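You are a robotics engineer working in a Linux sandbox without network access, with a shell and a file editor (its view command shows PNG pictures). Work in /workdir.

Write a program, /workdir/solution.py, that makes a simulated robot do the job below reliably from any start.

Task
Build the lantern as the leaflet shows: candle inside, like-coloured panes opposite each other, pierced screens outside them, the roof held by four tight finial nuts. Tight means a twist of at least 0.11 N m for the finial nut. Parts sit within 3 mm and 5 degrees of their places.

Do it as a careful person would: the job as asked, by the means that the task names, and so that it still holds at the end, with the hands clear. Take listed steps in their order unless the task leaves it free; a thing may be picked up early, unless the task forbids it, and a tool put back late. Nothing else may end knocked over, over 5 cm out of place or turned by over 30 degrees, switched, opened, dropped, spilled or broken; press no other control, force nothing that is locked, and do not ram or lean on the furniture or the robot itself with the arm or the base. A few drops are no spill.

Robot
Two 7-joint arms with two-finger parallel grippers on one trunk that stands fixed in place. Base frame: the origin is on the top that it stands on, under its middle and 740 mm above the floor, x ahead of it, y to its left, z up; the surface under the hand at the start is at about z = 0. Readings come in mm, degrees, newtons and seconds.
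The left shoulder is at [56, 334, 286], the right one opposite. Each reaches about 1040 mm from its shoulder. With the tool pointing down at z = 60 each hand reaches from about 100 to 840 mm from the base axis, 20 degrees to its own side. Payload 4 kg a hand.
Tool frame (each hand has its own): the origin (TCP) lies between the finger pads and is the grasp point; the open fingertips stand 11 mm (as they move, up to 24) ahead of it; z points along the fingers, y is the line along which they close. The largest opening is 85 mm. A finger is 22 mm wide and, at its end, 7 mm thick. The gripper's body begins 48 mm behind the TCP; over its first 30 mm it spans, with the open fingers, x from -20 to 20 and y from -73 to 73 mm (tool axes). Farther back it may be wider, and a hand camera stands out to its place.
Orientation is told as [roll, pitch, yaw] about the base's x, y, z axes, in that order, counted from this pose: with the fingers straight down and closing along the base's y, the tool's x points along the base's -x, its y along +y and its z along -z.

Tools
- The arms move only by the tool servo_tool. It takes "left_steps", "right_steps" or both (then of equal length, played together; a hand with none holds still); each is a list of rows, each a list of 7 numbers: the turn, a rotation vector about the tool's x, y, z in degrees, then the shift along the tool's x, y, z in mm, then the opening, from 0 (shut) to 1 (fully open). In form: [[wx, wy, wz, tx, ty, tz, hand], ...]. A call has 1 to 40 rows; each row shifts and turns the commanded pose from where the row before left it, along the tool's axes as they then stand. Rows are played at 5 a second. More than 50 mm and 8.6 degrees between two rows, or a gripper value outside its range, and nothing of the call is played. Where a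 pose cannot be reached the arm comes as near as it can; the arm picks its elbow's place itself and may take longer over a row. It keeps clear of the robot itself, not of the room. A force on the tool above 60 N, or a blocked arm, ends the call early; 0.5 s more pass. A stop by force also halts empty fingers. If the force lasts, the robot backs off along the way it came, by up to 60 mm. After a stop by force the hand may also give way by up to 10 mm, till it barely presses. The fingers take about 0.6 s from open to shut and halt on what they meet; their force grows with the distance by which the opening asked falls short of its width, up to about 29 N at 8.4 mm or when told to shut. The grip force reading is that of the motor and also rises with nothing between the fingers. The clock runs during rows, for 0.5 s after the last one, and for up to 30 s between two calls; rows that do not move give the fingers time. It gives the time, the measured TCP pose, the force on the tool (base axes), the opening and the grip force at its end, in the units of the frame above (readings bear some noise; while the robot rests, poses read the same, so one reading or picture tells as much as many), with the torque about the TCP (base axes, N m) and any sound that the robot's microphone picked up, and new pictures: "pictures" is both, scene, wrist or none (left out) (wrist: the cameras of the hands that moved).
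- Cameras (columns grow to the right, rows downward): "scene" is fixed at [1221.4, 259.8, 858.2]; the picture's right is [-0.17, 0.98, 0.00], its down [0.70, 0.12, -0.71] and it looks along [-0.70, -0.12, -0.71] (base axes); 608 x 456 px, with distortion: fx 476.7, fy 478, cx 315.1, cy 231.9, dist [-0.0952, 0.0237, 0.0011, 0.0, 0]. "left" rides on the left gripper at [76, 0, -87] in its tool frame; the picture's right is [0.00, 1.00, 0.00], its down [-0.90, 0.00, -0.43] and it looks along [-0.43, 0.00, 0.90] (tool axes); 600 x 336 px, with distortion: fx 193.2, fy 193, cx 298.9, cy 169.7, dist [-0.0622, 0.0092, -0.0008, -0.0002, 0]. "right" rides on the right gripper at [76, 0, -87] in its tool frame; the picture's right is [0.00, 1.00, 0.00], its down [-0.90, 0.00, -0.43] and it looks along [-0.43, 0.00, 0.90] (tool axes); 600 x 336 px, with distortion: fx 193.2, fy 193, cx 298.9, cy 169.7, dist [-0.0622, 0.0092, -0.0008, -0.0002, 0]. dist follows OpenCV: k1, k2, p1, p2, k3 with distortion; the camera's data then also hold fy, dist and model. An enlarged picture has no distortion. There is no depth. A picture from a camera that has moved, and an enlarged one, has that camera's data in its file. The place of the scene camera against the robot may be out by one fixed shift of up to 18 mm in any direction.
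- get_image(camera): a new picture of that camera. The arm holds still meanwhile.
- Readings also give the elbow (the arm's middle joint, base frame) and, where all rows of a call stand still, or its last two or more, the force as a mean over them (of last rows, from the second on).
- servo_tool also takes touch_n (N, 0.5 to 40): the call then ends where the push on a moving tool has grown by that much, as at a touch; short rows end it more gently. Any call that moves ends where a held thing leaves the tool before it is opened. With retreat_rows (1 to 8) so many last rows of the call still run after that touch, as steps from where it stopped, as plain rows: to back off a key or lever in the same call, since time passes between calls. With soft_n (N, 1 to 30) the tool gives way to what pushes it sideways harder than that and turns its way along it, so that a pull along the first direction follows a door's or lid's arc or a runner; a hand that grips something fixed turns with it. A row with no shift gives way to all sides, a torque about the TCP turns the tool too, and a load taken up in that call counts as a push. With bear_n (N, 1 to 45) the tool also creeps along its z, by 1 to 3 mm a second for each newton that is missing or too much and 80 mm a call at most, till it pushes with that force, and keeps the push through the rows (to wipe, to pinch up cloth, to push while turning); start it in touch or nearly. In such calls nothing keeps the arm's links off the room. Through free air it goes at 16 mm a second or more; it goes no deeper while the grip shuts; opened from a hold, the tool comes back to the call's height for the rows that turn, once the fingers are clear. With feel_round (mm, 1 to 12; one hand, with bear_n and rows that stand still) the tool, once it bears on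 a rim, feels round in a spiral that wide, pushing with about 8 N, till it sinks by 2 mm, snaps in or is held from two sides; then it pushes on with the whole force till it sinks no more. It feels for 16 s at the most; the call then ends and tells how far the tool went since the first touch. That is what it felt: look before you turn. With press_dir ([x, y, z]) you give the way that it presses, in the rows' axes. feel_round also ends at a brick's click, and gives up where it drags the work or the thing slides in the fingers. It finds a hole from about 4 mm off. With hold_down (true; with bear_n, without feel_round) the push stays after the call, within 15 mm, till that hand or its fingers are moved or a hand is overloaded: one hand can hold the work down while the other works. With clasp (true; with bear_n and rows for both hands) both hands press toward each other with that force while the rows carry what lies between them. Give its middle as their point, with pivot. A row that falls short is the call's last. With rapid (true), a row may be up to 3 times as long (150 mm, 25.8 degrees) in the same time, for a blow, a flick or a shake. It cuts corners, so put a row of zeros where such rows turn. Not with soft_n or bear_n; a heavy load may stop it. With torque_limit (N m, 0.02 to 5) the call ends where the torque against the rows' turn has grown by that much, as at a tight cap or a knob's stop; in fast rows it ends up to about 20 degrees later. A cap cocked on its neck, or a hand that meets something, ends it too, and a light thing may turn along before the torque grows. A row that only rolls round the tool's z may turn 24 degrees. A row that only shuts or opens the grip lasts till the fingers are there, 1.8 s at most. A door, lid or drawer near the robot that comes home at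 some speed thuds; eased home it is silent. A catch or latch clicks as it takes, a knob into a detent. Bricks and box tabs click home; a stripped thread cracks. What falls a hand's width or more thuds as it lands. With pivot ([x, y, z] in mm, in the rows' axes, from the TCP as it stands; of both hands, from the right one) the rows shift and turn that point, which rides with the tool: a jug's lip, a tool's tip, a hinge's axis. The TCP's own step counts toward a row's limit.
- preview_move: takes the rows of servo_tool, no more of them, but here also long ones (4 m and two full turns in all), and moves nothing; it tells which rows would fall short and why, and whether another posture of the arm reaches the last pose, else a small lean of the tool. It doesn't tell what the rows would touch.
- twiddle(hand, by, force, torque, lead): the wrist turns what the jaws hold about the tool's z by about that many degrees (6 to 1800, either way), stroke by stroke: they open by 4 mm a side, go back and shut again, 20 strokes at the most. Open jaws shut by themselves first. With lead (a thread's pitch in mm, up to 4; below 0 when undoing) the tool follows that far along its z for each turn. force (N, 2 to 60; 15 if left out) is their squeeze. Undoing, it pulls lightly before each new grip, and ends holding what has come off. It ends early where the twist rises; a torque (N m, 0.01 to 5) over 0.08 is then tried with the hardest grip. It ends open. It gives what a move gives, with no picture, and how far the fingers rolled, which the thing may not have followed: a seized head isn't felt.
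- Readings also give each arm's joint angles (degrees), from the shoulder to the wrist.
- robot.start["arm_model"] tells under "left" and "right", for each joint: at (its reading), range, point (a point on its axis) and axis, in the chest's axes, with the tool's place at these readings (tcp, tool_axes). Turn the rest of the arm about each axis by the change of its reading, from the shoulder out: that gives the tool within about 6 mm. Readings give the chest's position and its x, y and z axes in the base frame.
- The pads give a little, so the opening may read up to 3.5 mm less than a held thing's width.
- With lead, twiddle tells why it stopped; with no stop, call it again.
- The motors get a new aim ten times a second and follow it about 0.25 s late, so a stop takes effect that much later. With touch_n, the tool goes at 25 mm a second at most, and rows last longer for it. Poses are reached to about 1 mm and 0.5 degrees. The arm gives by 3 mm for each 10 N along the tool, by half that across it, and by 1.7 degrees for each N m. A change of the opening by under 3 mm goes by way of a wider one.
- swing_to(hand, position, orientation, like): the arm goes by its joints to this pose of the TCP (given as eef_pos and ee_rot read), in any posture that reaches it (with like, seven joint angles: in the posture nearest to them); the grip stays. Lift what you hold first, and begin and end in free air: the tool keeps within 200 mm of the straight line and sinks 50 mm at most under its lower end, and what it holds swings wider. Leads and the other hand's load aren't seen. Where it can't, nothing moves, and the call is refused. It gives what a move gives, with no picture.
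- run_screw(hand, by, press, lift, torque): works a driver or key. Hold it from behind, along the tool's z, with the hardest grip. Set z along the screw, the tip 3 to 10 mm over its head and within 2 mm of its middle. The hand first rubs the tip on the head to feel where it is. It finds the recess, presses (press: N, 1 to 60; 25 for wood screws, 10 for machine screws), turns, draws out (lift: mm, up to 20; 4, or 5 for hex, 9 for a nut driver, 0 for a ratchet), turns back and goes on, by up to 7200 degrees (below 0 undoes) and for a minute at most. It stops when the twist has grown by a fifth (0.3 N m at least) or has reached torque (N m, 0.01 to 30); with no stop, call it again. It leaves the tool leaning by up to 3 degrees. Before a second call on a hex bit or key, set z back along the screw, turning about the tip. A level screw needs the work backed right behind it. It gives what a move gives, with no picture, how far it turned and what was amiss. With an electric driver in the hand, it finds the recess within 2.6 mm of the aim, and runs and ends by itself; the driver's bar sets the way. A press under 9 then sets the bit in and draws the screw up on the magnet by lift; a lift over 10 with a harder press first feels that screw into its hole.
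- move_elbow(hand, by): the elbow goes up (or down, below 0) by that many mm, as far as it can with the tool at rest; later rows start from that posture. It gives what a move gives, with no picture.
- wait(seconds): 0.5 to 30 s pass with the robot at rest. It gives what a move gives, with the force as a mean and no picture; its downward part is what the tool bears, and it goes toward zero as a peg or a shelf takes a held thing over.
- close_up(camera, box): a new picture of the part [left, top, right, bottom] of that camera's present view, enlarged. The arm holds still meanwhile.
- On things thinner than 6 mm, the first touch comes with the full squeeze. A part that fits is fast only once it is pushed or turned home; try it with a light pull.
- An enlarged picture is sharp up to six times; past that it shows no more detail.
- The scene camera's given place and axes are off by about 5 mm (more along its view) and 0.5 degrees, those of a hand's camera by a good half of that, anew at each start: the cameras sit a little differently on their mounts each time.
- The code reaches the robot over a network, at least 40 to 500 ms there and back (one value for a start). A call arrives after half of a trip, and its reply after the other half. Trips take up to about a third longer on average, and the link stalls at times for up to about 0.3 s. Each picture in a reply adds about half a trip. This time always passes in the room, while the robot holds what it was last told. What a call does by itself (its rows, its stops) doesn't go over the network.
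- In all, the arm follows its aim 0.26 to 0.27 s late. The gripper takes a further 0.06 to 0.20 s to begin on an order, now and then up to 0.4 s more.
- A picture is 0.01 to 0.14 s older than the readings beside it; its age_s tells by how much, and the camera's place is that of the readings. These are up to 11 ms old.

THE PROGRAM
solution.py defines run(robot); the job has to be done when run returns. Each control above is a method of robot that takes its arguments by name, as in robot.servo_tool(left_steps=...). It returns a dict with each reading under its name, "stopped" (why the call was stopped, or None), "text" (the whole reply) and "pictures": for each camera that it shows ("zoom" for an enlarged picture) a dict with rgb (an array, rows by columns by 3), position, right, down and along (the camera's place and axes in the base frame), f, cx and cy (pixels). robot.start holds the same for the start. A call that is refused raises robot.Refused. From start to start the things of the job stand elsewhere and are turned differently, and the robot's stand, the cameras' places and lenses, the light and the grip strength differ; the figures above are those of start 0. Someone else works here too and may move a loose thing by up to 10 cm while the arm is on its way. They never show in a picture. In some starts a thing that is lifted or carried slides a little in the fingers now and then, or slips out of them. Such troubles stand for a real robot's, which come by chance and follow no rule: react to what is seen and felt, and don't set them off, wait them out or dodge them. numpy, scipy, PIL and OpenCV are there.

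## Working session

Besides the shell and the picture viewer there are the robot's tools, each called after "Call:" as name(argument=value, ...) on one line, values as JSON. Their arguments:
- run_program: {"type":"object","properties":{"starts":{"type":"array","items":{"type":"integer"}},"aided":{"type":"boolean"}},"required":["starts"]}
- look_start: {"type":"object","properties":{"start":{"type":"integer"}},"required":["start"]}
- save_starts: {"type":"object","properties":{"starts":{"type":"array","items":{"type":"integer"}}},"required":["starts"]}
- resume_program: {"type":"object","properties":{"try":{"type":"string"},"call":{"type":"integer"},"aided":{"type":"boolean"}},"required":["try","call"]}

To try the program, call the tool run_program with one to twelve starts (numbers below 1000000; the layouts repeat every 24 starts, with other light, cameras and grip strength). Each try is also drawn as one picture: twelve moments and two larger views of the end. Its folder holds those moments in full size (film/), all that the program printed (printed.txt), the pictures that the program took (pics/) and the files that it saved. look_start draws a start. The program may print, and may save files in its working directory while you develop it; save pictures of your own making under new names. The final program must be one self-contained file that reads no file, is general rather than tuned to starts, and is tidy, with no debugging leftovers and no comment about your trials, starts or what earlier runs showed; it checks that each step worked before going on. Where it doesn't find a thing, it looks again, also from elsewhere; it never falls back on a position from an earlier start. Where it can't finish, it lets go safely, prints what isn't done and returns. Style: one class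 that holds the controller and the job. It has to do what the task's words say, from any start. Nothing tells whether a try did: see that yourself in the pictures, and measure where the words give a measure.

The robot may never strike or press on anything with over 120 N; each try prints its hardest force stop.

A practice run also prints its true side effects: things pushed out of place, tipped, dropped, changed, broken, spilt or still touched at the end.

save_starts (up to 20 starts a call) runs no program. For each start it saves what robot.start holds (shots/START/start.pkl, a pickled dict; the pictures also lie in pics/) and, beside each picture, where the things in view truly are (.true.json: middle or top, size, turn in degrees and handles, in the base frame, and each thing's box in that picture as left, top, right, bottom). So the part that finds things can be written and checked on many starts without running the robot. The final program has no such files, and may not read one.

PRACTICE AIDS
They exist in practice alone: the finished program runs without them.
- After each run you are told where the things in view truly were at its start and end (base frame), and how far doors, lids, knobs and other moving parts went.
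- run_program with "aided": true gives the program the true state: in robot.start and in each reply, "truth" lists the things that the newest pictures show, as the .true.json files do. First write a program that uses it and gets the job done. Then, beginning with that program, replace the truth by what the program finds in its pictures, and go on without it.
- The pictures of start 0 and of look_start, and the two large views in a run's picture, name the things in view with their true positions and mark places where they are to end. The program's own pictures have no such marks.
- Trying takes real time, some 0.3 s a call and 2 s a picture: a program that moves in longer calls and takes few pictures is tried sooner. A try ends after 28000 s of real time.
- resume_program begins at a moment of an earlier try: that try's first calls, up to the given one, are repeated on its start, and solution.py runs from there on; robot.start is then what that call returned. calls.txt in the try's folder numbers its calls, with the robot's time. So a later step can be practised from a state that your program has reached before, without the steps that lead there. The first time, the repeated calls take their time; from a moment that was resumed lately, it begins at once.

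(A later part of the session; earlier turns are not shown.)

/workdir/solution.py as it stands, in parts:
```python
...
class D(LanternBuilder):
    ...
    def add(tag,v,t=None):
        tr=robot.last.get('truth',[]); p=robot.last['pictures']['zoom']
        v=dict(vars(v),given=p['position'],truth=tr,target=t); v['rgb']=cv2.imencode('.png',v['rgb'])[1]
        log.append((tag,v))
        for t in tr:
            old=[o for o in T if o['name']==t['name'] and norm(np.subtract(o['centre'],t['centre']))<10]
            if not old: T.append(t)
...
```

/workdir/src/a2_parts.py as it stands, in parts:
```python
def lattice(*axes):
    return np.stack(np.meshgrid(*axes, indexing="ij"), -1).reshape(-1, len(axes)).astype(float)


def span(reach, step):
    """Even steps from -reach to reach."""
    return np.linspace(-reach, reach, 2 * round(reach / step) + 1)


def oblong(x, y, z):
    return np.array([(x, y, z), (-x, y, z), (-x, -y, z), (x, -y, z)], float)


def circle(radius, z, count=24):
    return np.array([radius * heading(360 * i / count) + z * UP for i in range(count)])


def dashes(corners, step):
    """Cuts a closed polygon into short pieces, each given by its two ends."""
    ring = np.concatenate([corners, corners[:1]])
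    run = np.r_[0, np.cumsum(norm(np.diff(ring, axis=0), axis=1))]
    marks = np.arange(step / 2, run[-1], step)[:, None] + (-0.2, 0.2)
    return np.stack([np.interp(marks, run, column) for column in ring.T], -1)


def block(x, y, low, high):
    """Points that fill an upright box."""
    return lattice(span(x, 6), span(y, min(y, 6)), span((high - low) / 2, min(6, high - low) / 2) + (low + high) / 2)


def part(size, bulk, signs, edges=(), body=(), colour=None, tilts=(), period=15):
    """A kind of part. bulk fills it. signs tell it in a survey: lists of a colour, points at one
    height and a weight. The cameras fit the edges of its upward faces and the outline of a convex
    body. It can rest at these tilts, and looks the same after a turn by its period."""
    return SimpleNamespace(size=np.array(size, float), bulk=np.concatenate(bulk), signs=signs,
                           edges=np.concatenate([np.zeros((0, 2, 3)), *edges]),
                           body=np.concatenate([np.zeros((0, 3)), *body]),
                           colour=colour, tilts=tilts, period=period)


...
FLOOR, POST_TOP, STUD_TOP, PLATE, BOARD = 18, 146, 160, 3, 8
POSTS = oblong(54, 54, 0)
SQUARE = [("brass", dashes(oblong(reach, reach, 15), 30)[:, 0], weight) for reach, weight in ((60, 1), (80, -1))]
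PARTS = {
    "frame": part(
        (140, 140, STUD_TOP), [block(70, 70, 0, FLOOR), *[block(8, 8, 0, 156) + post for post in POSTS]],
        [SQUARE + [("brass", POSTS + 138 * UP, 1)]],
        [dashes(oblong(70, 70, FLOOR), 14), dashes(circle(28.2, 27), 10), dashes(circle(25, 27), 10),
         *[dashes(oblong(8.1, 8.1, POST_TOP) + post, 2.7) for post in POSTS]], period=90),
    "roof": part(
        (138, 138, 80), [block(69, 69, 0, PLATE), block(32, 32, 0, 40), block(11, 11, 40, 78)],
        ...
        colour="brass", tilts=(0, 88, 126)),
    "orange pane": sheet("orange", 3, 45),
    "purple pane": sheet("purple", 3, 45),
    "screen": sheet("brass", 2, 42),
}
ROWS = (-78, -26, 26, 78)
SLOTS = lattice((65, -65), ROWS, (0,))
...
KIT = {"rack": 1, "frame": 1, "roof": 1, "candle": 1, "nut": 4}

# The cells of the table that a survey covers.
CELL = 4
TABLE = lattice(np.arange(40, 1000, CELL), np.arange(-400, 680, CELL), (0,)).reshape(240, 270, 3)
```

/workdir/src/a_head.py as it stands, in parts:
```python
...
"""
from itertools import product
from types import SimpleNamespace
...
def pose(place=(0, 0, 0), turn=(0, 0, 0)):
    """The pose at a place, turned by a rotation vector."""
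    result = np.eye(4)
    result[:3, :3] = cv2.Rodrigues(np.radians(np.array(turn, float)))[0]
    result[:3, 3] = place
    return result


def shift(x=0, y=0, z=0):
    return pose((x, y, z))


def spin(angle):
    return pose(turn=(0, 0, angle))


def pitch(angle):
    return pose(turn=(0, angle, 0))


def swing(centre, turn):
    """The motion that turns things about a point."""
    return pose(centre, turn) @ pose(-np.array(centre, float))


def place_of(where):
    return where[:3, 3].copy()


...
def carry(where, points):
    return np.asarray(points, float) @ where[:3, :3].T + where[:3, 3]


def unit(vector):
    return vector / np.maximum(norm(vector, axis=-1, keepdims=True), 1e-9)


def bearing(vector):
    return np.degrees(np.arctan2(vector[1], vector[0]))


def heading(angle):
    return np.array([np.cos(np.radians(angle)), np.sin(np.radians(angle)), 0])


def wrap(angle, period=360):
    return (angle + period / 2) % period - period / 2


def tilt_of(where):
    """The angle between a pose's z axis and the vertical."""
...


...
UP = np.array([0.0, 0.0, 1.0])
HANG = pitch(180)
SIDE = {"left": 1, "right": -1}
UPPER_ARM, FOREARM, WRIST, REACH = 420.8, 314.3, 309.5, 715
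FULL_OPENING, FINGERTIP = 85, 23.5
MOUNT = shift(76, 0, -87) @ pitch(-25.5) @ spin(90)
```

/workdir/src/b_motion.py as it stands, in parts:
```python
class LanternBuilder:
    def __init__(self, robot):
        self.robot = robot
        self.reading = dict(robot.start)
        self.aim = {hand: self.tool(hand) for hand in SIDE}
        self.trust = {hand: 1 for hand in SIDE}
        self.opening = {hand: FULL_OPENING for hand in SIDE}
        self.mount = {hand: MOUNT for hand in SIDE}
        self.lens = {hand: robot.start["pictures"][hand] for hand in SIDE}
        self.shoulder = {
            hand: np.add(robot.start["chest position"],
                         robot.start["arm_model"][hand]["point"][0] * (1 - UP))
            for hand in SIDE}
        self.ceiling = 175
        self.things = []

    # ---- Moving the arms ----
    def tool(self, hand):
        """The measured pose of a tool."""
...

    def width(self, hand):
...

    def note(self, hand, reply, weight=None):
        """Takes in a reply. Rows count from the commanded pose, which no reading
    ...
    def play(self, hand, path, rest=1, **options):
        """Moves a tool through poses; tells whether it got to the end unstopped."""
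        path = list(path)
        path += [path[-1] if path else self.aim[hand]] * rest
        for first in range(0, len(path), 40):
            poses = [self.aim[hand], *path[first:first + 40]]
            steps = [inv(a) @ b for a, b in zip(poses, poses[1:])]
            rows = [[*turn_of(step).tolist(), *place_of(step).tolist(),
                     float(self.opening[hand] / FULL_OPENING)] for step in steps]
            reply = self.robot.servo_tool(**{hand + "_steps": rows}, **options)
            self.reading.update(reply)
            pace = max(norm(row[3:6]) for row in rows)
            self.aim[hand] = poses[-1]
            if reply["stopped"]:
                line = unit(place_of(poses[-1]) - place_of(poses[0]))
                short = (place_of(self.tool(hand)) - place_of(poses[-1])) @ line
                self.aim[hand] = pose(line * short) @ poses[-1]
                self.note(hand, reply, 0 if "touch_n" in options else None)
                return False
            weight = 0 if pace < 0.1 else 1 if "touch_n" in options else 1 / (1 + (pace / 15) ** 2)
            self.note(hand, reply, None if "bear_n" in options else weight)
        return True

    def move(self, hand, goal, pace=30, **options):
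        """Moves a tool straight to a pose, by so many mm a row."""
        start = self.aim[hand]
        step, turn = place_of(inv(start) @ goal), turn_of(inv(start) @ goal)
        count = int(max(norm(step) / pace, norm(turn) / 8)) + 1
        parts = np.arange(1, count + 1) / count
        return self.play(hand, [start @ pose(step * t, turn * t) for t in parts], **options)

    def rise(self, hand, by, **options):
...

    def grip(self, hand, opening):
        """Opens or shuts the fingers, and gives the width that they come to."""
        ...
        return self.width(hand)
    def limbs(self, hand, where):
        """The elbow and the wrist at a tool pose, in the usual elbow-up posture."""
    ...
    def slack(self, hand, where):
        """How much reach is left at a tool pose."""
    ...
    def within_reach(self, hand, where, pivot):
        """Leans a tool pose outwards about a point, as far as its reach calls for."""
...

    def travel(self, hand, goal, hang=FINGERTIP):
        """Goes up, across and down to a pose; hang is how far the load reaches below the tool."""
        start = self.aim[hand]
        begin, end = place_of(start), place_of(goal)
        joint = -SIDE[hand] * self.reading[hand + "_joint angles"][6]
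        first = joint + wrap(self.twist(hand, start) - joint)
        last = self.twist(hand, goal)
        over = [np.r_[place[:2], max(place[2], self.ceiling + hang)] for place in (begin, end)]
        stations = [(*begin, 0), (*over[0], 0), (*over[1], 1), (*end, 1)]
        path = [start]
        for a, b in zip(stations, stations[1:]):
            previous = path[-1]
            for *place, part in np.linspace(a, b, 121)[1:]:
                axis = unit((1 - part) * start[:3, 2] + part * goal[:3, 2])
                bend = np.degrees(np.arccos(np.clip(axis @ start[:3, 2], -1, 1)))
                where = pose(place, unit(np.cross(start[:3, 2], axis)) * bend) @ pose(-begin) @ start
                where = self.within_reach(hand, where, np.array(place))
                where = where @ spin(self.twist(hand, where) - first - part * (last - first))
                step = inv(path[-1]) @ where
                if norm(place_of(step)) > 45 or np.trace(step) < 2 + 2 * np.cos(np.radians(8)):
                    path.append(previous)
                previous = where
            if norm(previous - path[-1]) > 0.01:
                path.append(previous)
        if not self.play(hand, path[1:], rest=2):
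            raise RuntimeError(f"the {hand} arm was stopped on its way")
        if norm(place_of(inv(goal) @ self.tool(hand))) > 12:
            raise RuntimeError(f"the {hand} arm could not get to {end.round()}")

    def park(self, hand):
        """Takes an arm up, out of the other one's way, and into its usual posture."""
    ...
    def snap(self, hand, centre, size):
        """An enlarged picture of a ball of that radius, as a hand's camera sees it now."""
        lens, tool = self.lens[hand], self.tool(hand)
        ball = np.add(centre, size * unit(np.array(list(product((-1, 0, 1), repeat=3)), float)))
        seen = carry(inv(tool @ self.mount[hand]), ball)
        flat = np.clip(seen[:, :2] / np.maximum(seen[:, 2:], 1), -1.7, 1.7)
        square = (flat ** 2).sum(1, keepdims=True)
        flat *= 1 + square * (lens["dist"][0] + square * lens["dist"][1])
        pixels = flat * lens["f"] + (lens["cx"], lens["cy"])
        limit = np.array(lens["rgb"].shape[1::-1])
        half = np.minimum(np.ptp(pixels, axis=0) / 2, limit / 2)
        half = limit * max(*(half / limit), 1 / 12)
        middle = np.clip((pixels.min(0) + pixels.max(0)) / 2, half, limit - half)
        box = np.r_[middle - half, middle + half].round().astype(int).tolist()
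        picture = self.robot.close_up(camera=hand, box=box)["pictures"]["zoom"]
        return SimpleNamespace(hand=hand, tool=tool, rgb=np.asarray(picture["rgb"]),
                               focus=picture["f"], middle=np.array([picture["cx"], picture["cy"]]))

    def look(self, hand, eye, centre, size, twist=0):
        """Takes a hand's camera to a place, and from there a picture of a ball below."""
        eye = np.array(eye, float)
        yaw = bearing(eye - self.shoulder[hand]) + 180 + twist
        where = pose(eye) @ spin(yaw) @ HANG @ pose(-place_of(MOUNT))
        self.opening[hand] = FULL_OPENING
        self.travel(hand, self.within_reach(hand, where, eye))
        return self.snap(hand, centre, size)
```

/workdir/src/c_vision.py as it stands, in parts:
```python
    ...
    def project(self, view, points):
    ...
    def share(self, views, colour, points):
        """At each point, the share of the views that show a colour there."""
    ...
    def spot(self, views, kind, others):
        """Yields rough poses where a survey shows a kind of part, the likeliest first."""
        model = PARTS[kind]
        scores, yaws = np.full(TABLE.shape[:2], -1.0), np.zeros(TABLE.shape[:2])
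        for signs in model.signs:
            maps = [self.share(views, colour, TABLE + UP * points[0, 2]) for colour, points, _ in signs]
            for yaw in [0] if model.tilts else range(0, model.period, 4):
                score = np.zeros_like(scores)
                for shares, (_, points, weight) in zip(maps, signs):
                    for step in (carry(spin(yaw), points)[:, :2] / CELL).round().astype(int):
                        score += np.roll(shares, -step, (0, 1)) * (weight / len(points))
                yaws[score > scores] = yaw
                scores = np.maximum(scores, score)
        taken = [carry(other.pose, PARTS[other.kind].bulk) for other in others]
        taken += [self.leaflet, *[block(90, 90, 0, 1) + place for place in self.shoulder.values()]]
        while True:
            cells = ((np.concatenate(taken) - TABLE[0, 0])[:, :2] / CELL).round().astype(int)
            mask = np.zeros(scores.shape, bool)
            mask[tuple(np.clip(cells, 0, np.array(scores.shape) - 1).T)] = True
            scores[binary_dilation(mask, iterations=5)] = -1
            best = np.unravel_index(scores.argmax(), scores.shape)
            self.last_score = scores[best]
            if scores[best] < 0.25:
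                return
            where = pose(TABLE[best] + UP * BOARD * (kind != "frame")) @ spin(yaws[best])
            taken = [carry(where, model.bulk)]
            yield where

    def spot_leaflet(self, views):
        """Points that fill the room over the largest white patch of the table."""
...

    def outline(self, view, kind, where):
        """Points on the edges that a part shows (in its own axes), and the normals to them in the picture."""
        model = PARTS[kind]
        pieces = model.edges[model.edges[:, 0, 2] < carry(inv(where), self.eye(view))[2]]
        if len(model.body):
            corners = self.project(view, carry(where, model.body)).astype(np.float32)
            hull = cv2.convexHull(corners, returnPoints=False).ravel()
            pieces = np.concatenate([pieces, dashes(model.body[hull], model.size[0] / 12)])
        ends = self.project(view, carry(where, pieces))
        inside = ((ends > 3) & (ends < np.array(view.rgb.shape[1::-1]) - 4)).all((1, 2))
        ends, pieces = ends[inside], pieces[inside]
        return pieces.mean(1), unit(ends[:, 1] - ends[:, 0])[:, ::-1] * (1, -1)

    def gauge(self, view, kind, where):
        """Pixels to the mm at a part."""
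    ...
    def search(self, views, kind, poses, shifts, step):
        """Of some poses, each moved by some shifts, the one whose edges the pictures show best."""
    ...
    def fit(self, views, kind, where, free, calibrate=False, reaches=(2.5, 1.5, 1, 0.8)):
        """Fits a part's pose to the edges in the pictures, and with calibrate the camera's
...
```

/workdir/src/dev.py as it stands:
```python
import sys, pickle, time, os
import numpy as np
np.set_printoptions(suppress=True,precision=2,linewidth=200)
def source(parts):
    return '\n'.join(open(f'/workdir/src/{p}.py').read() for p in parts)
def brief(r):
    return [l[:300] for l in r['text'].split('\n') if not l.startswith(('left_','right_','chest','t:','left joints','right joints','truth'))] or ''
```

```bash
cd /workdir && python3 - <<'E'
s=open('src/b_motion.py').read()
s=s.replace('''        self.ceiling = 175
        self.things = []
''','''        self.ceiling = 330
        self.load = {hand: None for hand in SIDE}
        self.calibrated = set()
        self.things, self.vacant, self.leaflet, self.frame = [], [], np.zeros((0, 3)), None
''')
s=s.replace('''                self.note(hand, reply, 0 if "touch_n" in options else None)
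                return False
''','''                self.note(hand, reply, 0 if "touch_n" in options else None)
                self.check_load(hand)
                return False
''')
s=s.replace('''    def move(self, hand, goal''','''    def check_load(self, hand):
        thing = self.load[hand]
        if thing and self.width(hand) < 0.45 * GRIPS[thing.kind][0]:
            self.load[hand] = None
            raise RuntimeError(f"the {thing.kind} slipped out of the fingers")

    def move(self, hand, goal''')
s=s.replace('''    def travel(self, hand, goal, hang=FINGERTIP):
        """Goes up, across and down to a pose; hang is how far the load reaches below the tool."""
        start = self.aim[hand]
''','''    def travel(self, hand, goal):
        """Goes up till the hand and its load clear everything, then across and down to a pose."""
        start, thing, hang = self.aim[hand], self.load[hand], FINGERTIP
        if thing:
            bulk = carry(inv(thing.hold), PARTS[thing.kind].bulk)
            hang = max(hang, *(-(bulk @ where[2, :3]).min() for where in (start, goal)))
''')
s=s.replace('''        return SimpleNamespace(hand=hand, tool=tool, rgb=np.asarray(picture["rgb"]),
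                               focus=picture["f"], middle=np.array([picture["cx"], picture["cy"]]))
''','''        return SimpleNamespace(hand=hand, tool=tool, width=self.width(hand), rgb=np.asarray(picture["rgb"]),
                               load=self.load[hand] and SimpleNamespace(**vars(self.load[hand])),
                               focus=picture["f"], middle=np.array([picture["cx"], picture["cy"]]))
''')
open('src/b_motion.py','w').write(s)

s=open('src/c_vision.py').read()
s=s.replace('''        ends, pieces = ends[inside], pieces[inside]
        return pieces.mean(1), unit(ends[:, 1] - ends[:, 0])[:, ::-1] * (1, -1)
''','''        ends, pieces = ends[inside], pieces[inside]
        shown = self.hidden(view, kind)[tuple(ends[:, 0, ::-1].astype(int).T)] == 0
        return pieces[shown].mean(1), unit(ends[shown, 1] - ends[shown, 0])[:, ::-1] * (1, -1)
''')
s=s.replace('''    def outline(self''','''    def hidden(self, view, kind):
        """The pixels in which the fingers or their load hide a kind of part."""
        reach = FINGERTIP - 12.5 * (view.width / FULL_OPENING) ** 2
        finger = np.concatenate([oblong(12, 4.5, reach + 1) + (0, view.width / 2 + 3.5, 0),
                                 oblong(12, 9, -20) + (0, view.width / 2 + 8, 0), oblong(20, 30, -48) + (0, 43, 0)])
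        bodies = [finger, finger * (1, -1, 1)]
        if view.load and view.load.kind != kind:
            bodies.append(carry(inv(view.load.hold), PARTS[view.load.kind].bulk))
        mask = np.zeros(view.rgb.shape[:2], np.uint8)
        for body in bodies:
            pixels = np.clip(self.project(view, carry(view.tool, body)), -9000, 9000).astype(np.int32)
            cv2.fillConvexPoly(mask, cv2.convexHull(pixels), 1)
        return mask

    def outline(self''')
s=s.replace("BOARD * (kind != \"frame\")","model.level")
open('src/c_vision.py','w').write(s)

s=open('src/a2_parts.py').read()
s=s.replace('tilts=(), period=15):','tilts=(), period=15, level=8):').replace('period=period)','period=period, level=level)')
s=s.replace("body. It can rest at these tilts, and looks the same after a turn by its period.","body. It can rest at these tilts, looks the same after a turn by its period, and is sought at its level.")
s=s.replace("for post in POSTS]], period=90),\n    \"roof\"","for post in POSTS]], period=90, level=0),\n    \"roof\"")
s=s.replace('''ROWS = (''','''PARTS["lantern"] = part(
    (140, 140, 226), [block(70, 70, 0, 149), PARTS["roof"].bulk + POST_TOP * UP,
                      *[block(10, 10, 149, 178) + post for post in POSTS]],
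    [[(colour, points + 134 * UP, weight) for colour, points, weight in SQUARE]],
    [dashes(oblong(69, 69, POST_TOP + PLATE), 4)], period=90, level=0)
PARTS["stud"] = part((6, 6, 11), [block(2, 2, 0, 11)], [], body=[circle(2.5, 0), circle(2.5, 9), circle(1.2, 11)])
ROWS = (''')
s=s.replace('''
# The cells''','''SHEETS = {"orange pane": "orange", "purple pane": "purple", "screen": "brass"}

# For each part: its width between the pads, and the opening with which the fingers go round it.
GRIPS = {"orange pane": (3, 26), "purple pane": (3, 26), "screen": (2, 26),
         "roof": (26, 50), "candle": (44, 70), "nut": (21.5, 35)}

# Where a camera looks at a part from: the wrist's twist, the way out and aside, and the height.
NEAR = [(0, -40, -110, 385), (0, -40, 110, 385)]
STATIONS = {"frame": [(-100, 60, 0, 300), (0, 0, 0, 390), (0, 95, 0, 295), (100, 25, 0, 335)],
            "rack": [(0, 0, -70, 420), (0, 50, 0, 420), (0, 0, 70, 420)],
            "lantern": [(0, 0, -60, 420), (0, 0, 60, 420)],
            **{kind: [(0, 0, 0, 295)] for kind in SHEETS}}

# The cells''')
s+='''FAN = [(356, 12), (548, 12), (716, 12), (716, -14), (716, -40), (548, -40), (548, -14), (356, -14), (356, -40)]

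# Balls (x, y, z, radius) that fill a hand, in its tool's axes.
HAND = np.array([(0, side * y, z, 16) for side in (-1, 1) for y, z in ((45, -42), (58, -56), (55, -72), (25, -62))]
                + [(82, 0, -92, 24), (-40, 0, -88, 22), (50, -22, -145, 36), (50, 22, -145, 36), (0, 0, -95, 38)]
                + [(0, 0, -z, 48) for z in range(140, 360, 40)], float)
'''
open('src/a2_parts.py','w').write(s)
E
cat > src/d_find.py <<'E'

    # ---- Finding things ----

    def sweep(self, hand, centres):
        """Pictures of the table from high over some places."""
        views = []
        for centre in centres:
            out = (centre - self.shoulder[hand]) * (1 - UP)
            eye = centre * (1 - UP) - unit(out) * (norm(out) - 500) / 6 + 470 * UP
            views.append(self.look(hand, eye, centre * (1 - UP), 190))
        return views

    def fan(self, hand, turn=0):
        return [self.shoulder[hand] + radius * heading(SIDE[hand] * (angle + turn)) for radius, angle in FAN]

    @staticmethod
    def resting(kind, place, tilt, yaw):
        """The pose of a round part that rests on a place."""
        where = spin(yaw) @ pitch(tilt) @ shift(z=-PARTS[kind].size[2] / 2 if tilt > 45 else 0)
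        return pose(place - UP * carry(where, PARTS[kind].body)[:, 2].min()) @ where

    @staticmethod
    def middle(thing):
        return carry(thing.pose, UP * PARTS[thing.kind].size[2] / 2)

    @staticmethod
    def freedoms(thing, views):
        """The ways in which a thing's pose can differ, and these views can tell."""
        model = PARTS[thing.kind]
        rises = len(views) > 1 and (model.tilts or thing.kind == "roof")
        turns = not len(model.body) or tilt_of(thing.pose) > 45
        return [0, 1] + [2] * bool(rises) + [5] * bool(turns)

    def snap_at(self, hand, thing, margin):
        size = PARTS[thing.kind].size
        if size[2] > 100:
            return self.snap(hand, carry(thing.pose, UP * min(size[2] - 10, 149)), 0.55 * size[0] + margin)
        return self.snap(hand, self.middle(thing), 0.62 * size.max() + margin)

    def inspect(self, hand, thing):
        """Looks at a thing from near by and fits its pose; tells whether it is there."""
        kind, model, centre = thing.kind, PARTS[thing.kind], self.middle(thing) * (1 - UP)
        views = []
        for twist, out, aside, height in STATIONS.get(kind, NEAR):
            eye = centre + carry(spin(bearing(centre - self.shoulder[hand]) + twist), (out, aside, height))
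            self.view_from(hand, eye, twist)
            views.append(self.snap_at(hand, thing, 12))
        if model.tilts:
            poses = [self.resting(kind, centre, tilt, yaw)
                     for tilt in model.tilts for yaw in (range(0, 360, 15) if tilt else [0])]
            step, shifts = 3, lattice(span(21, 3), span(21, 3), (0, BOARD))
        else:
            step = 1 if kind in SHEETS else 2.5
            poses = [thing.pose @ spin(angle) for angle in span(7, 1.2)]
            shifts = lattice(span(6 * step, step), span(6 * step, step), (0,))
        found = SimpleNamespace(kind=kind, pose=self.search(views, kind, poses, shifts, step))
        mount, calibrate = self.mount[hand], kind == "frame" and hand not in self.calibrated
        found.pose = self.fit(views, kind, found.pose, self.freedoms(found, views), calibrate,
                              (2 * step, 1.5 * step, step, 1.2, 0.8))
        if kind == "candle" and tilt_of(found.pose) > 45:
            ends = [found.pose, found.pose @ shift(z=65) @ pitch(180)]
            found.pose = max(ends, key=lambda end: self.share(
                views, "brass", carry(end, lattice((0,), (-1, 1), range(70, 82, 2)))[None]).mean())
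        if min(self.match(view, kind, found.pose) for view in views) < (0.2 if kind == "rack" else 0.35):
            self.mount[hand] = mount
            return False
        if calibrate:
            self.calibrated.add(hand)
        if not model.tilts:
            turn = bearing(thing.pose[:, 0]) - bearing(found.pose[:, 0])
            found.pose = found.pose @ spin(turn - wrap(turn, model.period))
        thing.pose, thing.views = found.pose, views
        return True

    def find(self, hand, thing):
        """Finds a thing where it was last seen, or else round there, or else anywhere on the table."""
        if self.inspect(hand, thing):
            return
        last, others = thing.pose, [other for other in self.things if other is not thing]
        around = self.middle(thing) + circle(80, 0, 4)
        for centres, reach in ((around, 180), (self.fan(hand, -4), 2000), (self.fan(hand, 6), 2000)):
            spots = self.spot(self.sweep(hand, centres), thing.kind, others)
            for where in islice((spot for spot in spots if norm(place_of(spot - last)) < reach), 2):
                turn = bearing(last[:, 0]) - bearing(where[:, 0])
                thing.pose = where @ spin(turn - wrap(turn, PARTS[thing.kind].period))
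                if self.inspect(hand, thing):
                    return
        thing.pose = last
        raise RuntimeError(f"the {thing.kind} was not found")

    def confirm(self, hand, thing, slack=4):
        """Takes a last look at a thing from where the hand is; tells whether it is still there."""
        kind, view = thing.kind, self.snap_at(hand, thing, 10)
        where = self.search([view], kind, [thing.pose], lattice(span(slack, 1), span(slack, 1), (0,)), 1.2)
        where = self.fit([view], kind, where, self.freedoms(thing, [view]), reaches=(1.5, 1, 0.8))
        if self.match(view, kind, where) < 0.3:
            return False
        if thing.views and thing is not self.frame and norm(place_of(where - thing.pose)) < 2.5:
            views = [*thing.views, view]
            where = self.fit(views, kind, where, self.freedoms(thing, views), reaches=(1.5, 1, 0.8))
        thing.pose = where
        return True
E
cat > src/e_handle.py <<'E'

    # ---- Taking and putting things ----

    @staticmethod
    def grasp(height, lean=0, depth=0):
        """A tool pose in a part's axes: the pads meet the part's axis at a height, so far past the TCP."""
        return shift(z=height) @ pitch(lean) @ HANG @ shift(z=-depth)

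    def obstacles(self, but):
        points = [carry(thing.pose, PARTS[thing.kind].bulk) for thing in self.things if thing is not but]
        return cKDTree(np.concatenate([*points, self.leaflet]))

    def strain(self, hand, where, obstacles, opening=None):
        """How near a tool pose and the way to it come to the arm's limits and to other things."""
        hover = where @ shift(z=-APPROACH)
        reach = min(self.slack(hand, where), self.slack(hand, hover) + 5)
        if reach < 0 or abs(where[2, 1]) > 0.1 or where[2, 2] > -0.4:
            return np.inf
        elbow, wrist = self.limbs(hand, where)
        forearm = unit(wrist - elbow)
        along = forearm @ where[:3, 2]
        outward = (forearm - along * where[:3, 2]) @ unit((wrist - self.shoulder[hand]) * (1 - UP))
        balls = HAND
        if opening:
            balls = np.concatenate([balls, [(x, side * (opening / 2 + y), z, radius) for side in (-1, 1)
                                            for x, y, z, radius in FINGER]])
        centres = np.array([carry(where @ shift(z=-back), balls[:, :3]) for back in (0, APPROACH / 2, APPROACH)])
        gaps = obstacles.query(centres, distance_upper_bound=80)[0] - balls[:, 3]
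        margins = np.array([reach / 20, (145 - abs(self.twist(hand, where))) / 90, (along + 0.35) / 0.3,
                            (outward - 0.15) / 0.25, gaps.min() / 15,
                            (centres[0, :len(HAND), 2] - HAND[:, 3] - BOARD).min() / 15])
        return (np.maximum(1 - margins, 0) ** 2).sum() if margins.min() > 0 else np.inf

    def choose(self, hand, thing, holds, targets):
        """Of some holds, each with a cost, the easiest by which to take a thing and to put it at
        a target. Gives the thing's like pose that it counts from, the hold and the target, or None."""
        obstacles, opening = self.obstacles(thing), GRIPS[thing.kind][1]
        sources = [thing.pose @ spin(angle) for angle in range(0, 360, PARTS[thing.kind].period)]
        best, way = np.inf, None
        for hold, cost in sorted(holds, key=lambda option: option[1]):
            takes = [self.strain(hand, source @ hold, obstacles, opening)
                     + self.scrape(thing, source, hold) for source in sources]
            cost += min(takes)
            if cost < best:
                puts = [self.strain(hand, target @ hold, obstacles) + self.scrape(thing, target, hold)
                        + min(tilt_of(target) % 88, 30) / 20 for target in targets] or [0]
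                if cost + min(puts) < best:
                    best = cost + min(puts)
                    way = sources[np.argmin(takes)], hold, (targets or [None])[np.argmin(puts)]
        return way

    @staticmethod
    def scrape(thing, where, hold):
        """How near the fingertips come to what a round thing rests on."""
        if not PARTS[thing.kind].tilts:
            return 0
        gap = carry(where @ hold, oblong(11, 0, FINGERTIP))[:, 2].min() - carry(where, PARTS[thing.kind].body)[:, 2].min()
        return max(1 - gap / 4, 0) ** 2 if gap > 0.5 else np.inf

    def take(self, hand, thing, way):
        """Picks a thing up in a chosen way."""
        if way is None:
            raise RuntimeError(f"the {thing.kind} can't be taken where it is")
        thing.pose, hold, _ = way
        width, self.opening[hand] = GRIPS[thing.kind]
        self.travel(hand, thing.pose @ hold @ shift(z=-APPROACH))
        if not self.confirm(hand, thing):
            raise RuntimeError(f"the {thing.kind} has been moved")
        goal = thing.pose @ hold
        self.move(hand, goal @ shift(z=8 - APPROACH), pace=8)
        if not self.move(hand, goal, pace=4, touch_n=5):
            self.move(hand, self.aim[hand] @ shift(z=-1.5))
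        if norm(place_of(self.tool(hand) - goal)) > 9 or abs(self.grip(hand, 0) - width) > 1.2 + width / 15:
            self.grip(hand, GRIPS[thing.kind][1])
            self.move(hand, goal @ shift(z=-APPROACH), pace=10)
            raise RuntimeError(f"the fingers missed the {thing.kind}")
        self.seize(hand, thing)
        if tilt_of(thing.pose) < 20 and thing.kind in ("roof", "nut"):
            self.vacant.append(place_of(thing.pose))
        self.rise(hand, 30, pace=8)

    def seize(self, hand, thing):
        """Notes a thing as held: the pads have centred and squared it between them."""
        held = inv(self.tool(hand)) @ thing.pose
        axis = held[:3, 2] * (1, 0, 1)
        held = swing(carry(held, UP * place_of(inv(held))[2]),
                     np.degrees(np.cross(held[:3, 2], unit(axis)))) @ held
        if thing.kind in SHEETS:
            held = held @ spin(-wrap(bearing(inv(held)[:, 0]), 180) * -1)
        thing.hold = inv(shift(y=-held[1, 3]) @ held)
        self.load[hand] = thing

    def lower(self, hand, seat, near=14, force=5):
        """Lowers the load onto a seat till it touches, and gives how far above the seat that is."""
        goal = seat @ self.load[hand].hold
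        if self.aim[hand][2, 3] < goal[2, 3] + near + 2 or self.move(
                hand, shift(z=near) @ goal, pace=5, touch_n=force):
            self.move(hand, shift(z=-4) @ goal, pace=1.5, touch_n=force)
        return self.tool(hand)[2, 3] - goal[2, 3]

    def release(self, hand, opening, back=APPROACH):
        """Lets go of the load and draws the fingers away from it."""
        thing, self.load[hand] = self.load[hand], None
        thing.pose, thing.views = self.tool(hand) @ inv(thing.hold), []
        self.grip(hand, opening)
        self.move(hand, self.aim[hand] @ shift(z=-back), pace=10)

    def set_down(self, hand, seat):
        """Carries the load to a place on the table and leaves it there."""
        thing = self.load[hand]
        self.travel(hand, shift(z=40) @ seat @ thing.hold)
        self.lower(hand, seat)
        self.release(hand, GRIPS[thing.kind][1])

    def bring(self, hand, seats, height, back=0):
        """Carries the load over the frame, its foot at a height and so far back from the camera, and
        sees where the frame is. Gives the easiest of some seats, which are in the frame's axes."""
        other = "left" if hand == "right" else "right"
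        hold = self.load[hand].hold
        for _ in range(3):
            obstacles = self.obstacles(None)
            seat = min(seats, key=lambda seat: (self.strain(hand, self.frame.pose @ seat @ hold, obstacles),
                                                abs(self.twist(hand, self.frame.pose @ seat @ hold))))
            goal = shift(z=height - seat[2, 3]) @ self.frame.pose @ seat @ hold
            self.travel(hand, pose(-back * goal[:3, 0]) @ goal)
            if self.confirm(hand, self.frame):
                return self.frame.pose @ seat
            self.park(hand)
            self.find(other, self.frame)
            self.park(other)
        raise RuntimeError("the frame can't be made out")
E
cat > src/f_job.py <<'E'

    # ---- The job ----

    def first(self, kind):
        return next(thing for thing in self.things if thing.kind == kind)

    def survey(self):
        """Finds the parts roughly, then the frame and the rack exactly."""
        for hand in ("right", "left"):
            self.park(hand)
        self.ceiling, views = 175, []
        for turn in (0, -6, 6):
            views += self.sweep("left", self.fan("left", turn))
            self.things, self.leaflet = [], self.spot_leaflet(views)
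            for kind, count in KIT.items():
                self.things += [SimpleNamespace(kind=kind, pose=where, views=[])
                                for where in islice(self.spot(views, kind, self.things), count)]
            if len(self.things) == sum(KIT.values()):
                break
        else:
            raise RuntimeError("some parts were not found")
        self.frame = self.first("frame")
        self.find("left", self.frame)
        self.park("left")
        self.find("right", self.frame)
        rack = self.first("rack")
        self.find("right", rack)
        self.things.remove(rack)
        for slot in SLOTS:
            where = rack.pose @ pose(slot)
            face = carry(where, lattice(span(36, 12), (0,), (70, 100)))[None]
            kind = max(SHEETS, key=lambda kind: self.share(views + rack.views, SHEETS[kind], face).mean())
            self.things.append(SimpleNamespace(kind=kind, pose=where, views=[]))
        if [sum(thing.kind == kind for thing in self.things) for kind in SHEETS] != [2, 2, 4]:
            raise RuntimeError("the panes and screens could not be told apart")
        self.park("right")

    def pass_candle(self, candle):
        """Picks up the lying candle with the left hand, and takes it over by its top with the right."""
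        holds = [(self.grasp(18, lean, 10), abs(abs(lean) - 90) / 30)
                 for lean in (*range(-120, -70, 5), *range(75, 125, 5))]
        self.take("left", candle, self.choose("left", candle, holds, []))
        meeting = pose((430, 20, 290), (45, 0, 0)) @ spin(90)
        meeting = min((meeting @ spin(angle) for angle in (0, 180)), key=lambda where: (where @ candle.hold)[2, 2])
        self.travel("left", meeting @ candle.hold)
        twin = SimpleNamespace(kind="candle", pose=self.tool("left") @ inv(candle.hold), views=[])
        hold = min((spin(angle) @ self.grasp(68) for angle in (0, 180)), key=lambda hold: (meeting @ hold)[2, 0])
        self.opening["right"] = GRIPS["candle"][1]
        self.travel("right", twin.pose @ hold @ shift(z=-APPROACH))
        if not self.move("right", twin.pose @ hold, pace=4, touch_n=5) or abs(self.grip("right", 0) - 44) > 4:
            self.grip("right", FULL_OPENING)
            self.move("right", twin.pose @ hold @ shift(z=-APPROACH), pace=10)
            self.park("right")
            raise RuntimeError("the right hand missed the candle")
        self.release("left", 75)
        candle.pose = twin.pose @ spin(180 * (hold[1, 1] < 0))
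        self.seize("right", candle)
        self.park("left")

    def set_candle(self):
        candle, hand = self.first("candle"), "left"
        seats = [shift(z=FLOOR) @ spin(angle) for angle in range(0, 360, 90)]
        self.find(hand, candle)
        if tilt_of(candle.pose) > 45:
            self.pass_candle(candle)
            hand = "right"
        else:
            holds = [(self.grasp(57, lean, 11), abs(lean) / 15) for lean in range(-30, 31, 2)]
            self.take(hand, candle, self.choose(hand, candle, holds, [self.frame.pose @ seat for seat in seats]))
        for _ in range(3):
            seat = self.bring(hand, seats, 175)
            self.move(hand, shift(z=150) @ seat @ candle.hold, pace=5)
            if abs(self.lower(hand, seat)) < 3.5:
                break
            self.rise(hand, 175 - FLOOR, pace=15)
        else:
            raise RuntimeError("the candle does not go into its ring")
        self.release(hand, 58, 0)
        self.rise(hand, 110, pace=15)
        if not self.confirm(hand, candle) or norm(place_of(candle.pose - seat)[:2]) > 4:
            raise RuntimeError("the candle does not stand in its ring")
        self.things.remove(candle)
        self.park(hand)

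    def set_sheet(self, kind, side):
        sheet, hand = self.first(kind), "right"
        slot, height = (57.9, 126) if kind == "screen" else (50.8, 114)
        seats = [spin(side) @ shift(0, slot, FLOOR) @ spin(angle) for angle in (0, 180)]
        self.find(hand, sheet)
        self.take(hand, sheet, self.choose(hand, sheet, [(self.grasp(height), 0)], []))
        drop = 24 if kind == "screen" else 0
        for nudge in ((0, 0), (0, 1.2), (0, -1.2), (2, 0), (-2, 0)):
            seat = self.bring(hand, seats, 175) @ shift(*nudge)
            self.move(hand, shift(z=156 - FLOOR) @ seat @ sheet.hold, pace=5)
            if self.move(hand, shift(z=115) @ seat @ sheet.hold, pace=2.5, touch_n=4):
                if drop and self.move(hand, shift(z=drop) @ seat @ sheet.hold, pace=5, touch_n=10):
                    break
                if not drop and abs(self.lower(hand, seat, 6, 10)) < 3:
                    break
            self.move(hand, shift(z=175 - FLOOR) @ seat @ sheet.hold, pace=10)
        else:
            raise RuntimeError(f"the {kind} does not go into its slot")
        self.release(hand, 14, 40)
        if drop:
            self.grip(hand, 0)
            top = seat @ self.grasp(124 + FINGERTIP)
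            top = top @ spin(180 * (top[:3, 0] @ self.aim[hand][:3, 0] < 0))
            if self.move(hand, shift(z=6) @ top, pace=5, touch_n=12):
                self.move(hand, shift(z=-4) @ top, pace=1.5, touch_n=6)
            if abs(self.tool(hand)[2, 3] - top[2, 3]) > 3:
                self.rise(hand, 30)
                raise RuntimeError("the screen does not sit in its slot")
        self.opening[hand] = 60
        self.rise(hand, 40)
        sheet.pose = seat
        self.things.remove(sheet)
        if not self.confirm(hand, sheet, 2):
            print(f"the {kind} can't be seen in its slot")

    def set_roof(self):
        roof, hand = self.first("roof"), "left"
        seats = [shift(z=POST_TOP) @ spin(angle) for angle in range(0, 360, 90)]
        self.park("right")
        self.find(hand, roof)
        holds = [(self.grasp(66, lean, 12), abs(lean) / 10) for lean in range(-20, 21, 4)]
        self.take(hand, roof, self.choose(hand, roof, holds, [self.frame.pose @ seat for seat in seats]))
        for _ in range(3):
            seat = self.bring(hand, seats, 180, 45)
            view = self.snap(hand, carry(self.tool(hand) @ inv(roof.hold), (-25, 0, 0)), 75)
            held = self.fit([view], "roof", view.tool @ inv(roof.hold), range(6), reaches=(5, 3, 1.5, 1, 0.8))
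            if self.match(view, "roof", held) > 0.35:
                roof.hold = inv(held) @ view.tool
            self.move(hand, shift(z=24) @ seat @ roof.hold, pace=5)
            if abs(self.lower(hand, seat, 24)) < 2.5:
                break
            self.rise(hand, 25, pace=8)
        else:
            raise RuntimeError("the roof does not go over the studs")
        self.release(hand, 50)
        self.things.remove(roof)
        self.frame.kind, self.ceiling = "lantern", 240

    def restage(self, nut):
        """Moves a nut that lies, or stands too far off, to a vacant place: upright where it can."""
        holds = [(self.grasp(12, lean, depth), (depth - 15) / 5)
                 for lean in range(-160, 161, 4) for depth in (15, 17, 18.5, 20)]
        places = sorted(self.vacant, key=lambda place: norm(place - place_of(nut.pose)) < 30)[:3]
        for tilts in ((0, 10, -10), (88, -88)):
            targets = [self.resting("nut", place, abs(tilt), yaw) @ spin(180 * (tilt < 0))
                       for place in places for tilt in tilts for yaw in range(0, 360, 20)]
            if tilts[0]:
                targets = [target for target in targets
                           if abs(unit(place_of(target) - self.shoulder["left"]) @ target[:3, 2]) < 0.4]
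            way = self.choose("left", nut, holds, targets)
            if way:
                break
        self.take("left", nut, way)
        self.set_down("left", way[2])

    def set_nut(self, post):
        hand = "left"
        nut = min((thing for thing in self.things if thing.kind == "nut"),
                  key=lambda nut: norm(place_of(nut.pose) - self.shoulder[hand]))
        seats = [pose(post + 154.5 * UP) @ spin(angle) for angle in range(0, 360, 15)]
        for _ in range(4):
            self.find(hand, nut)
            way = self.choose(hand, nut, [(self.grasp(12, 0, 15), 0)], [])
            if way:
                break
            self.restage(nut)
        self.take(hand, nut, way)
        for _ in range(3):
            seat = self.bring(hand, seats, 200)
            stud = SimpleNamespace(kind="stud", pose=shift(z=149 - 154.5) @ seat, views=[])
            if self.confirm(hand, stud, 3):
                seat = shift(z=154.5 - 149) @ stud.pose
            self.move(hand, shift(z=16) @ seat @ nut.hold, pace=5)
            if self.lower(hand, seat, 16, 4) < 2.5:
                break
            self.rise(hand, 20, pace=8)
        else:
            raise RuntimeError("the nut does not go onto its stud")
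        self.load[hand] = None
        self.things.remove(nut)
        for _ in range(6):
            reply = self.note(hand, self.robot.twiddle(hand=hand, by=1800, lead=0.8, torque=0.15))
            if "rose to the torque" in reply["text"]:
                break
        self.opening[hand] = 35
        foot = (self.tool(hand) @ inv(nut.hold))[2, 3]
        self.rise(hand, 70, pace=15)
        self.park(hand)
        if "rose to the torque" not in reply["text"] or abs(foot - 149) > 2.5:
            raise RuntimeError("the nut did not come tight")

    def recover(self):
        """Puts back what the hands hold, and takes them out of the way."""
        for hand, thing in self.load.items():
            if thing:
                self.set_down(hand, thing.pose)

    def build(self):
        steps = [("finding the parts", self.survey), ("the candle", self.set_candle)]
        for kind, sides in (("orange pane", (0, 180)), ("purple pane", (90, 270)), ("screen", (0, 90, 180, 270))):
            steps += [(f"{kind} {number}", partial(self.set_sheet, kind, side)) for number, side in enumerate(sides, 1)]
        steps.append(("the roof", self.set_roof))
        steps += [(f"nut {number}", partial(self.set_nut, post)) for number, post in enumerate(POSTS[[0, 2, 1, 3]], 1)]
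        for done, (name, step) in enumerate(steps):
            for _ in range(3):
                try:
                    step()
                    break
                except (RuntimeError, self.robot.Refused) as trouble:
                    print(f"{name}: {trouble}")
                    self.recover()
            else:
                print("Not done:", ", ".join(name for name, _ in steps[done:]))
                break
        else:
            print("The lantern is built.")


def run(robot):
    LanternBuilder(robot).build()
E
python3 - <<'E'
s=open('/workdir/src/b_motion.py').read()
a=s.index('    def look(')
s=s[:a]+'''    def view_from(self, hand, eye, twist=0):
        """Takes a hand's camera to a place, to look down from there."""
        yaw = bearing(eye - self.shoulder[hand]) + 180 + twist
        where = pose(eye) @ spin(yaw) @ HANG @ pose(-place_of(MOUNT))
        self.opening[hand] = FULL_OPENING
        self.travel(hand, self.within_reach(hand, where, eye))
'''
open('/workdir/src/b_motion.py','w').write(s)
s=open('/workdir/src/d_find.py').read()
s=s.replace("            views.append(self.look(hand, eye, centre * (1 - UP), 190))\n","            self.view_from(hand, eye)\n            views.append(self.snap(hand, centre * (1 - UP), 190))\n")
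open('/workdir/src/d_find.py','w').write(s)
s=open('/workdir/src/a_head.py').read()
s=s.replace('from itertools import product','from functools import partial\nfrom itertools import islice, product').replace('FULL_OPENING, FINGERTIP = 85, 23.5','FULL_OPENING, FINGERTIP, APPROACH = 85, 23.5, 60')
open('/workdir/src/a_head.py','w').write(s)
s=open('/workdir/src/a2_parts.py').read()
s+='''FINGER = [(x, 3.5, z, 5) for x in (-6, 6) for z in (17, 6, -6)] + [(0, 10, -18, 11), (0, 17, -30, 13)]

'''
open('/workdir/src/a2_parts.py','w').write(s)
s=open('/workdir/src/e_handle.py').read()
s=s.replace("spin(-wrap(bearing(inv(held)[:, 0]), 180) * -1)","spin(wrap(bearing(inv(held)[:, 0]), 180))")
open('/workdir/src/e_handle.py','w').write(s)
E
cat > src/trace.py <<'E'


# DEV TRACE (appended to the program for practice runs only)
import sys as _sys, pickle as _pk, time as _tm, traceback as _tb
np.set_printoptions(suppress=True, precision=1, linewidth=220)
def _brief(r):
    return ' | '.join(l[:220] for l in r['text'].split('\n') if l.strip() and not l.startswith(('left_','right_','chest','t:','left joints','right joints','truth','picture','zoom','Picture')))
def _ps(w):
    return f"{place_of(w)} y{bearing(w[:,0]):.1f} t{tilt_of(w):.1f}"
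class _Spy:
    def __init__(s, r): s.r = r; s.start = r.start; s.Refused = r.Refused; s.last = r.start; s.n = 0
    def __getattr__(s, n):
        def f(**k):
            s.n += 1
            r = s.last = getattr(s.r, n)(**k)
            h = k.get('hand') or ('left' if 'left_steps' in k else 'right')
            if n != 'close_up':
                print(f"   #{s.n} {r['t']:.0f}s {n[:5]} {h[0]}", r[h+'_eef_pos'], r[h+'_ee_rot'], 'o', r[h+'_opening'], 'F', r[h+'_force'], 'J', np.round(r[h+'_joint angles']).astype(int), _brief(r))
            return r
        return f
class _Dev(LanternBuilder):
    log = []
    def snap(s, hand, centre, size):
        v = super().snap(hand, centre, size); v.n = s.robot.n; v.truth = s.robot.last.get('truth', [])
        d = dict(vars(v), mount=s.mount[hand], by=[f.name for f in _tb.extract_stack()[-6:-1]]); d['rgb'] = cv2.imencode('.jpg', v.rgb[:, :, ::-1], [1, 97])[1]
        d['load'] = v.load and dict(kind=v.load.kind, hold=v.load.hold); s.log.append(d); s.view = v
        if v.load:
            w = v.tool @ inv(v.load.hold); s.versus('HELD', v.load.kind, w, v.tool)
        return v
    def versus(s, tag, kind, w, axes=np.eye(4)):
        c = carry(w, UP * PARTS[kind].size[2] / 2)
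        T = [t for t in s.view.truth if kind in t['name'] and 'board' not in t['name'] and (kind != 'lantern')]
        if T:
            t = min(T, key=lambda t: norm(c - t['centre']))
            print(f'     {tag} {kind} truth-est', (t['centre'] - c) @ axes[:3, :3], 'yaw', round(wrap(t['yaw'] - bearing(w[:, 0]), PARTS[kind].period), 1), 'tilt', t['tilt'], round(tilt_of(w), 1))
    def match(s, view, kind, where):
        m = super().match(view, kind, where); print(f'     match #{view.n} {kind} {m:.2f}', _ps(where))
        [d for d in s.log if d['n'] == view.n][0].setdefault('fits', []).append((kind, where, m)); return m
    def inspect(s, hand, thing):
        ok = super().inspect(hand, thing); print('  inspect', hand, thing.kind, ok, _ps(thing.pose)); s.versus('', thing.kind, thing.pose); return ok
    def confirm(s, hand, thing, *a, **k):
        w = thing.pose; ok = super().confirm(hand, thing, *a, **k); print('  confirm', thing.kind, ok, place_of(thing.pose - w)); s.versus('', thing.kind, thing.pose); return ok
    def choose(s, hand, thing, holds, targets):
        t = _tm.process_time(); w = super().choose(hand, thing, holds, targets)
        print('  choose', thing.kind, w and (f'take tw{s.twist(hand,w[0]@w[1]):.0f} lean{180-tilt_of(w[0]@w[1]):.0f} hold', _ps(w[1]), w[2] is not None and f'put {_ps(w[2])} tw{s.twist(hand,w[2]@w[1]):.0f} lean{180-tilt_of(w[2]@w[1]):.0f}'), f'{_tm.process_time()-t:.1f}s'); return w
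    def lower(s, *a, **k):
        h = super().lower(*a, **k); print(f'  lower {h:.1f}'); return h
    def recover(s, *a, **k):
        print('TROUBLE', s.robot.n, _sys.exc_info()[1], file=_sys.__stdout__ if _OUT is None else _OUT); return super().recover(*a, **k)
for _n in ('survey', 'set_candle', 'set_sheet', 'set_roof', 'set_nut', 'restage', 'pass_candle', 'sweep'):
    def _w(s, *a, _n=_n, **k):
        print('STEP', _n, [x for x in a if isinstance(x, (str, int))], '#', s.robot.n, f'cpu {_tm.process_time():.0f}'); return getattr(LanternBuilder, _n)(s, *a, **k)
    setattr(_Dev, _n, _w)
_OUT = None
def run(robot):
    global _OUT
    _OUT = _sys.stdout; _sys.stdout = open('out.txt', 'w', buffering=1)
    b = _Dev(_Spy(robot))
    try:
        b.build()
    except Exception:
        print(_tb.format_exc()); print(_tb.format_exc()[-900:], file=_OUT)
    finally:
        _pk.dump(b.log, open('log.pkl', 'wb')); _sys.stdout.close(); _sys.stdout = _OUT
        print(open('out.txt').read().strip().split('\n')[-1][:300], b.robot.n, 'calls')
E
cat > mk.py <<'E'
import sys
P=['a_head','a2_parts','b_motion','c_vision','d_find','e_handle','f_job']+([] if 'final' in sys.argv else ['trace'])
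s=''.join(open(f'/workdir/src/{p}.py').read()+('\n' if p=='a2_parts' else '') for p in P)
compile(s,'solution.py','exec'); open('/workdir/solution.py','w').write(s); print(len(s.split('\n')),'lines')
E
python3 mk.py && python3 -c "import solution"
```

```text
1085 lines
```

Call:
run_program(starts=[0], aided=true)

```text
start 0: the program ran to its end; ended at 1410 s after 442 calls; force stops 0; side effects: none; picture: runs/018_start0/film.png
truly, at the start (base frame, mm): lantern frame middle [372.0, 148.0, 80.0], turned -17.0 degrees; pierced screen middle [281.0, -242.0, 70.0], turned -42.0 degrees; pierced screen middle [316.0, -203.0, 70.0], turned -42.0 degrees; pierced screen middle [351.0, -164.0, 70.0], turned -42.0 degrees; pierced screen middle [386.0, -126.0, 70.0], turned -42.0 degrees; orange pane middle [185.0, -154.0, 70.0], turned -42.0 degrees; purple pane middle [220.0, -115.0, 70.0], turned -42.0 degrees; orange pane middle [255.0, -77.0, 70.0], turned -42.0 degrees; purple pane middle [290.0, -38.0, 70.0], turned -42.0 degrees; pillar candle middle [726.0, 308.0, 51.0], turned -8.0 degrees; lantern roof middle [572.0, 276.0, 48.0], turned -139.0 degrees; finial nut middle [558.0, 141.0, 15.0], turned 70.0 degrees; finial nut middle [603.0, 2.0, 15.0], turned -34.0 degrees; finial nut middle [755.0, 163.0, 23.0], turned 25.0 degrees; finial nut middle [785.0, 102.0, 15.0], turned 142.0 degrees; lantern sheet board middle [286.0, -139.0, 15.0], turned 48.0 degrees
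truly, at the end (base frame, mm): lantern frame middle [371.0, 148.0, 80.0], turned -17.0 degrees; pierced screen middle [387.0, 204.0, 80.0], turned 163.0 degrees; pierced screen middle [426.0, 131.0, 80.0], turned -107.0 degrees; pierced screen middle [355.0, 93.0, 80.0], turned 163.0 degrees; pierced screen middle [316.0, 165.0, 80.0], turned -107.0 degrees; orange pane middle [420.0, 133.0, 80.0], turned -107.0 degrees; purple pane middle [386.0, 197.0, 80.0], turned 163.0 degrees; orange pane middle [323.0, 164.0, 80.0], turned -107.0 degrees; purple pane middle [357.0, 100.0, 80.0], turned 163.0 degrees; pillar candle middle [371.0, 148.0, 61.0], turned 35.0 degrees; lantern roof middle [371.0, 147.0, 186.0], turned -107.0 degrees; finial nut middle [335.0, 216.0, 164.0], turned 97.0 degrees; finial nut middle [407.0, 81.0, 164.0], turned -4.0 degrees; finial nut middle [304.0, 112.0, 164.0], turned -9.0 degrees; finial nut middle [526.0, 41.0, 15.0], turned 92.0 degrees; lantern roof board middle [640.0, 244.0, 4.0], turned 46.0 degrees
TROUBLE 269 the nut has been moved
TROUBLE 360 the nut did not come tight
TROUBLE 404 the nut does not go onto its stud
TROUBLE 437 the nut does not go onto its stud
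Not done: nut 3, nut 4 442 calls
```

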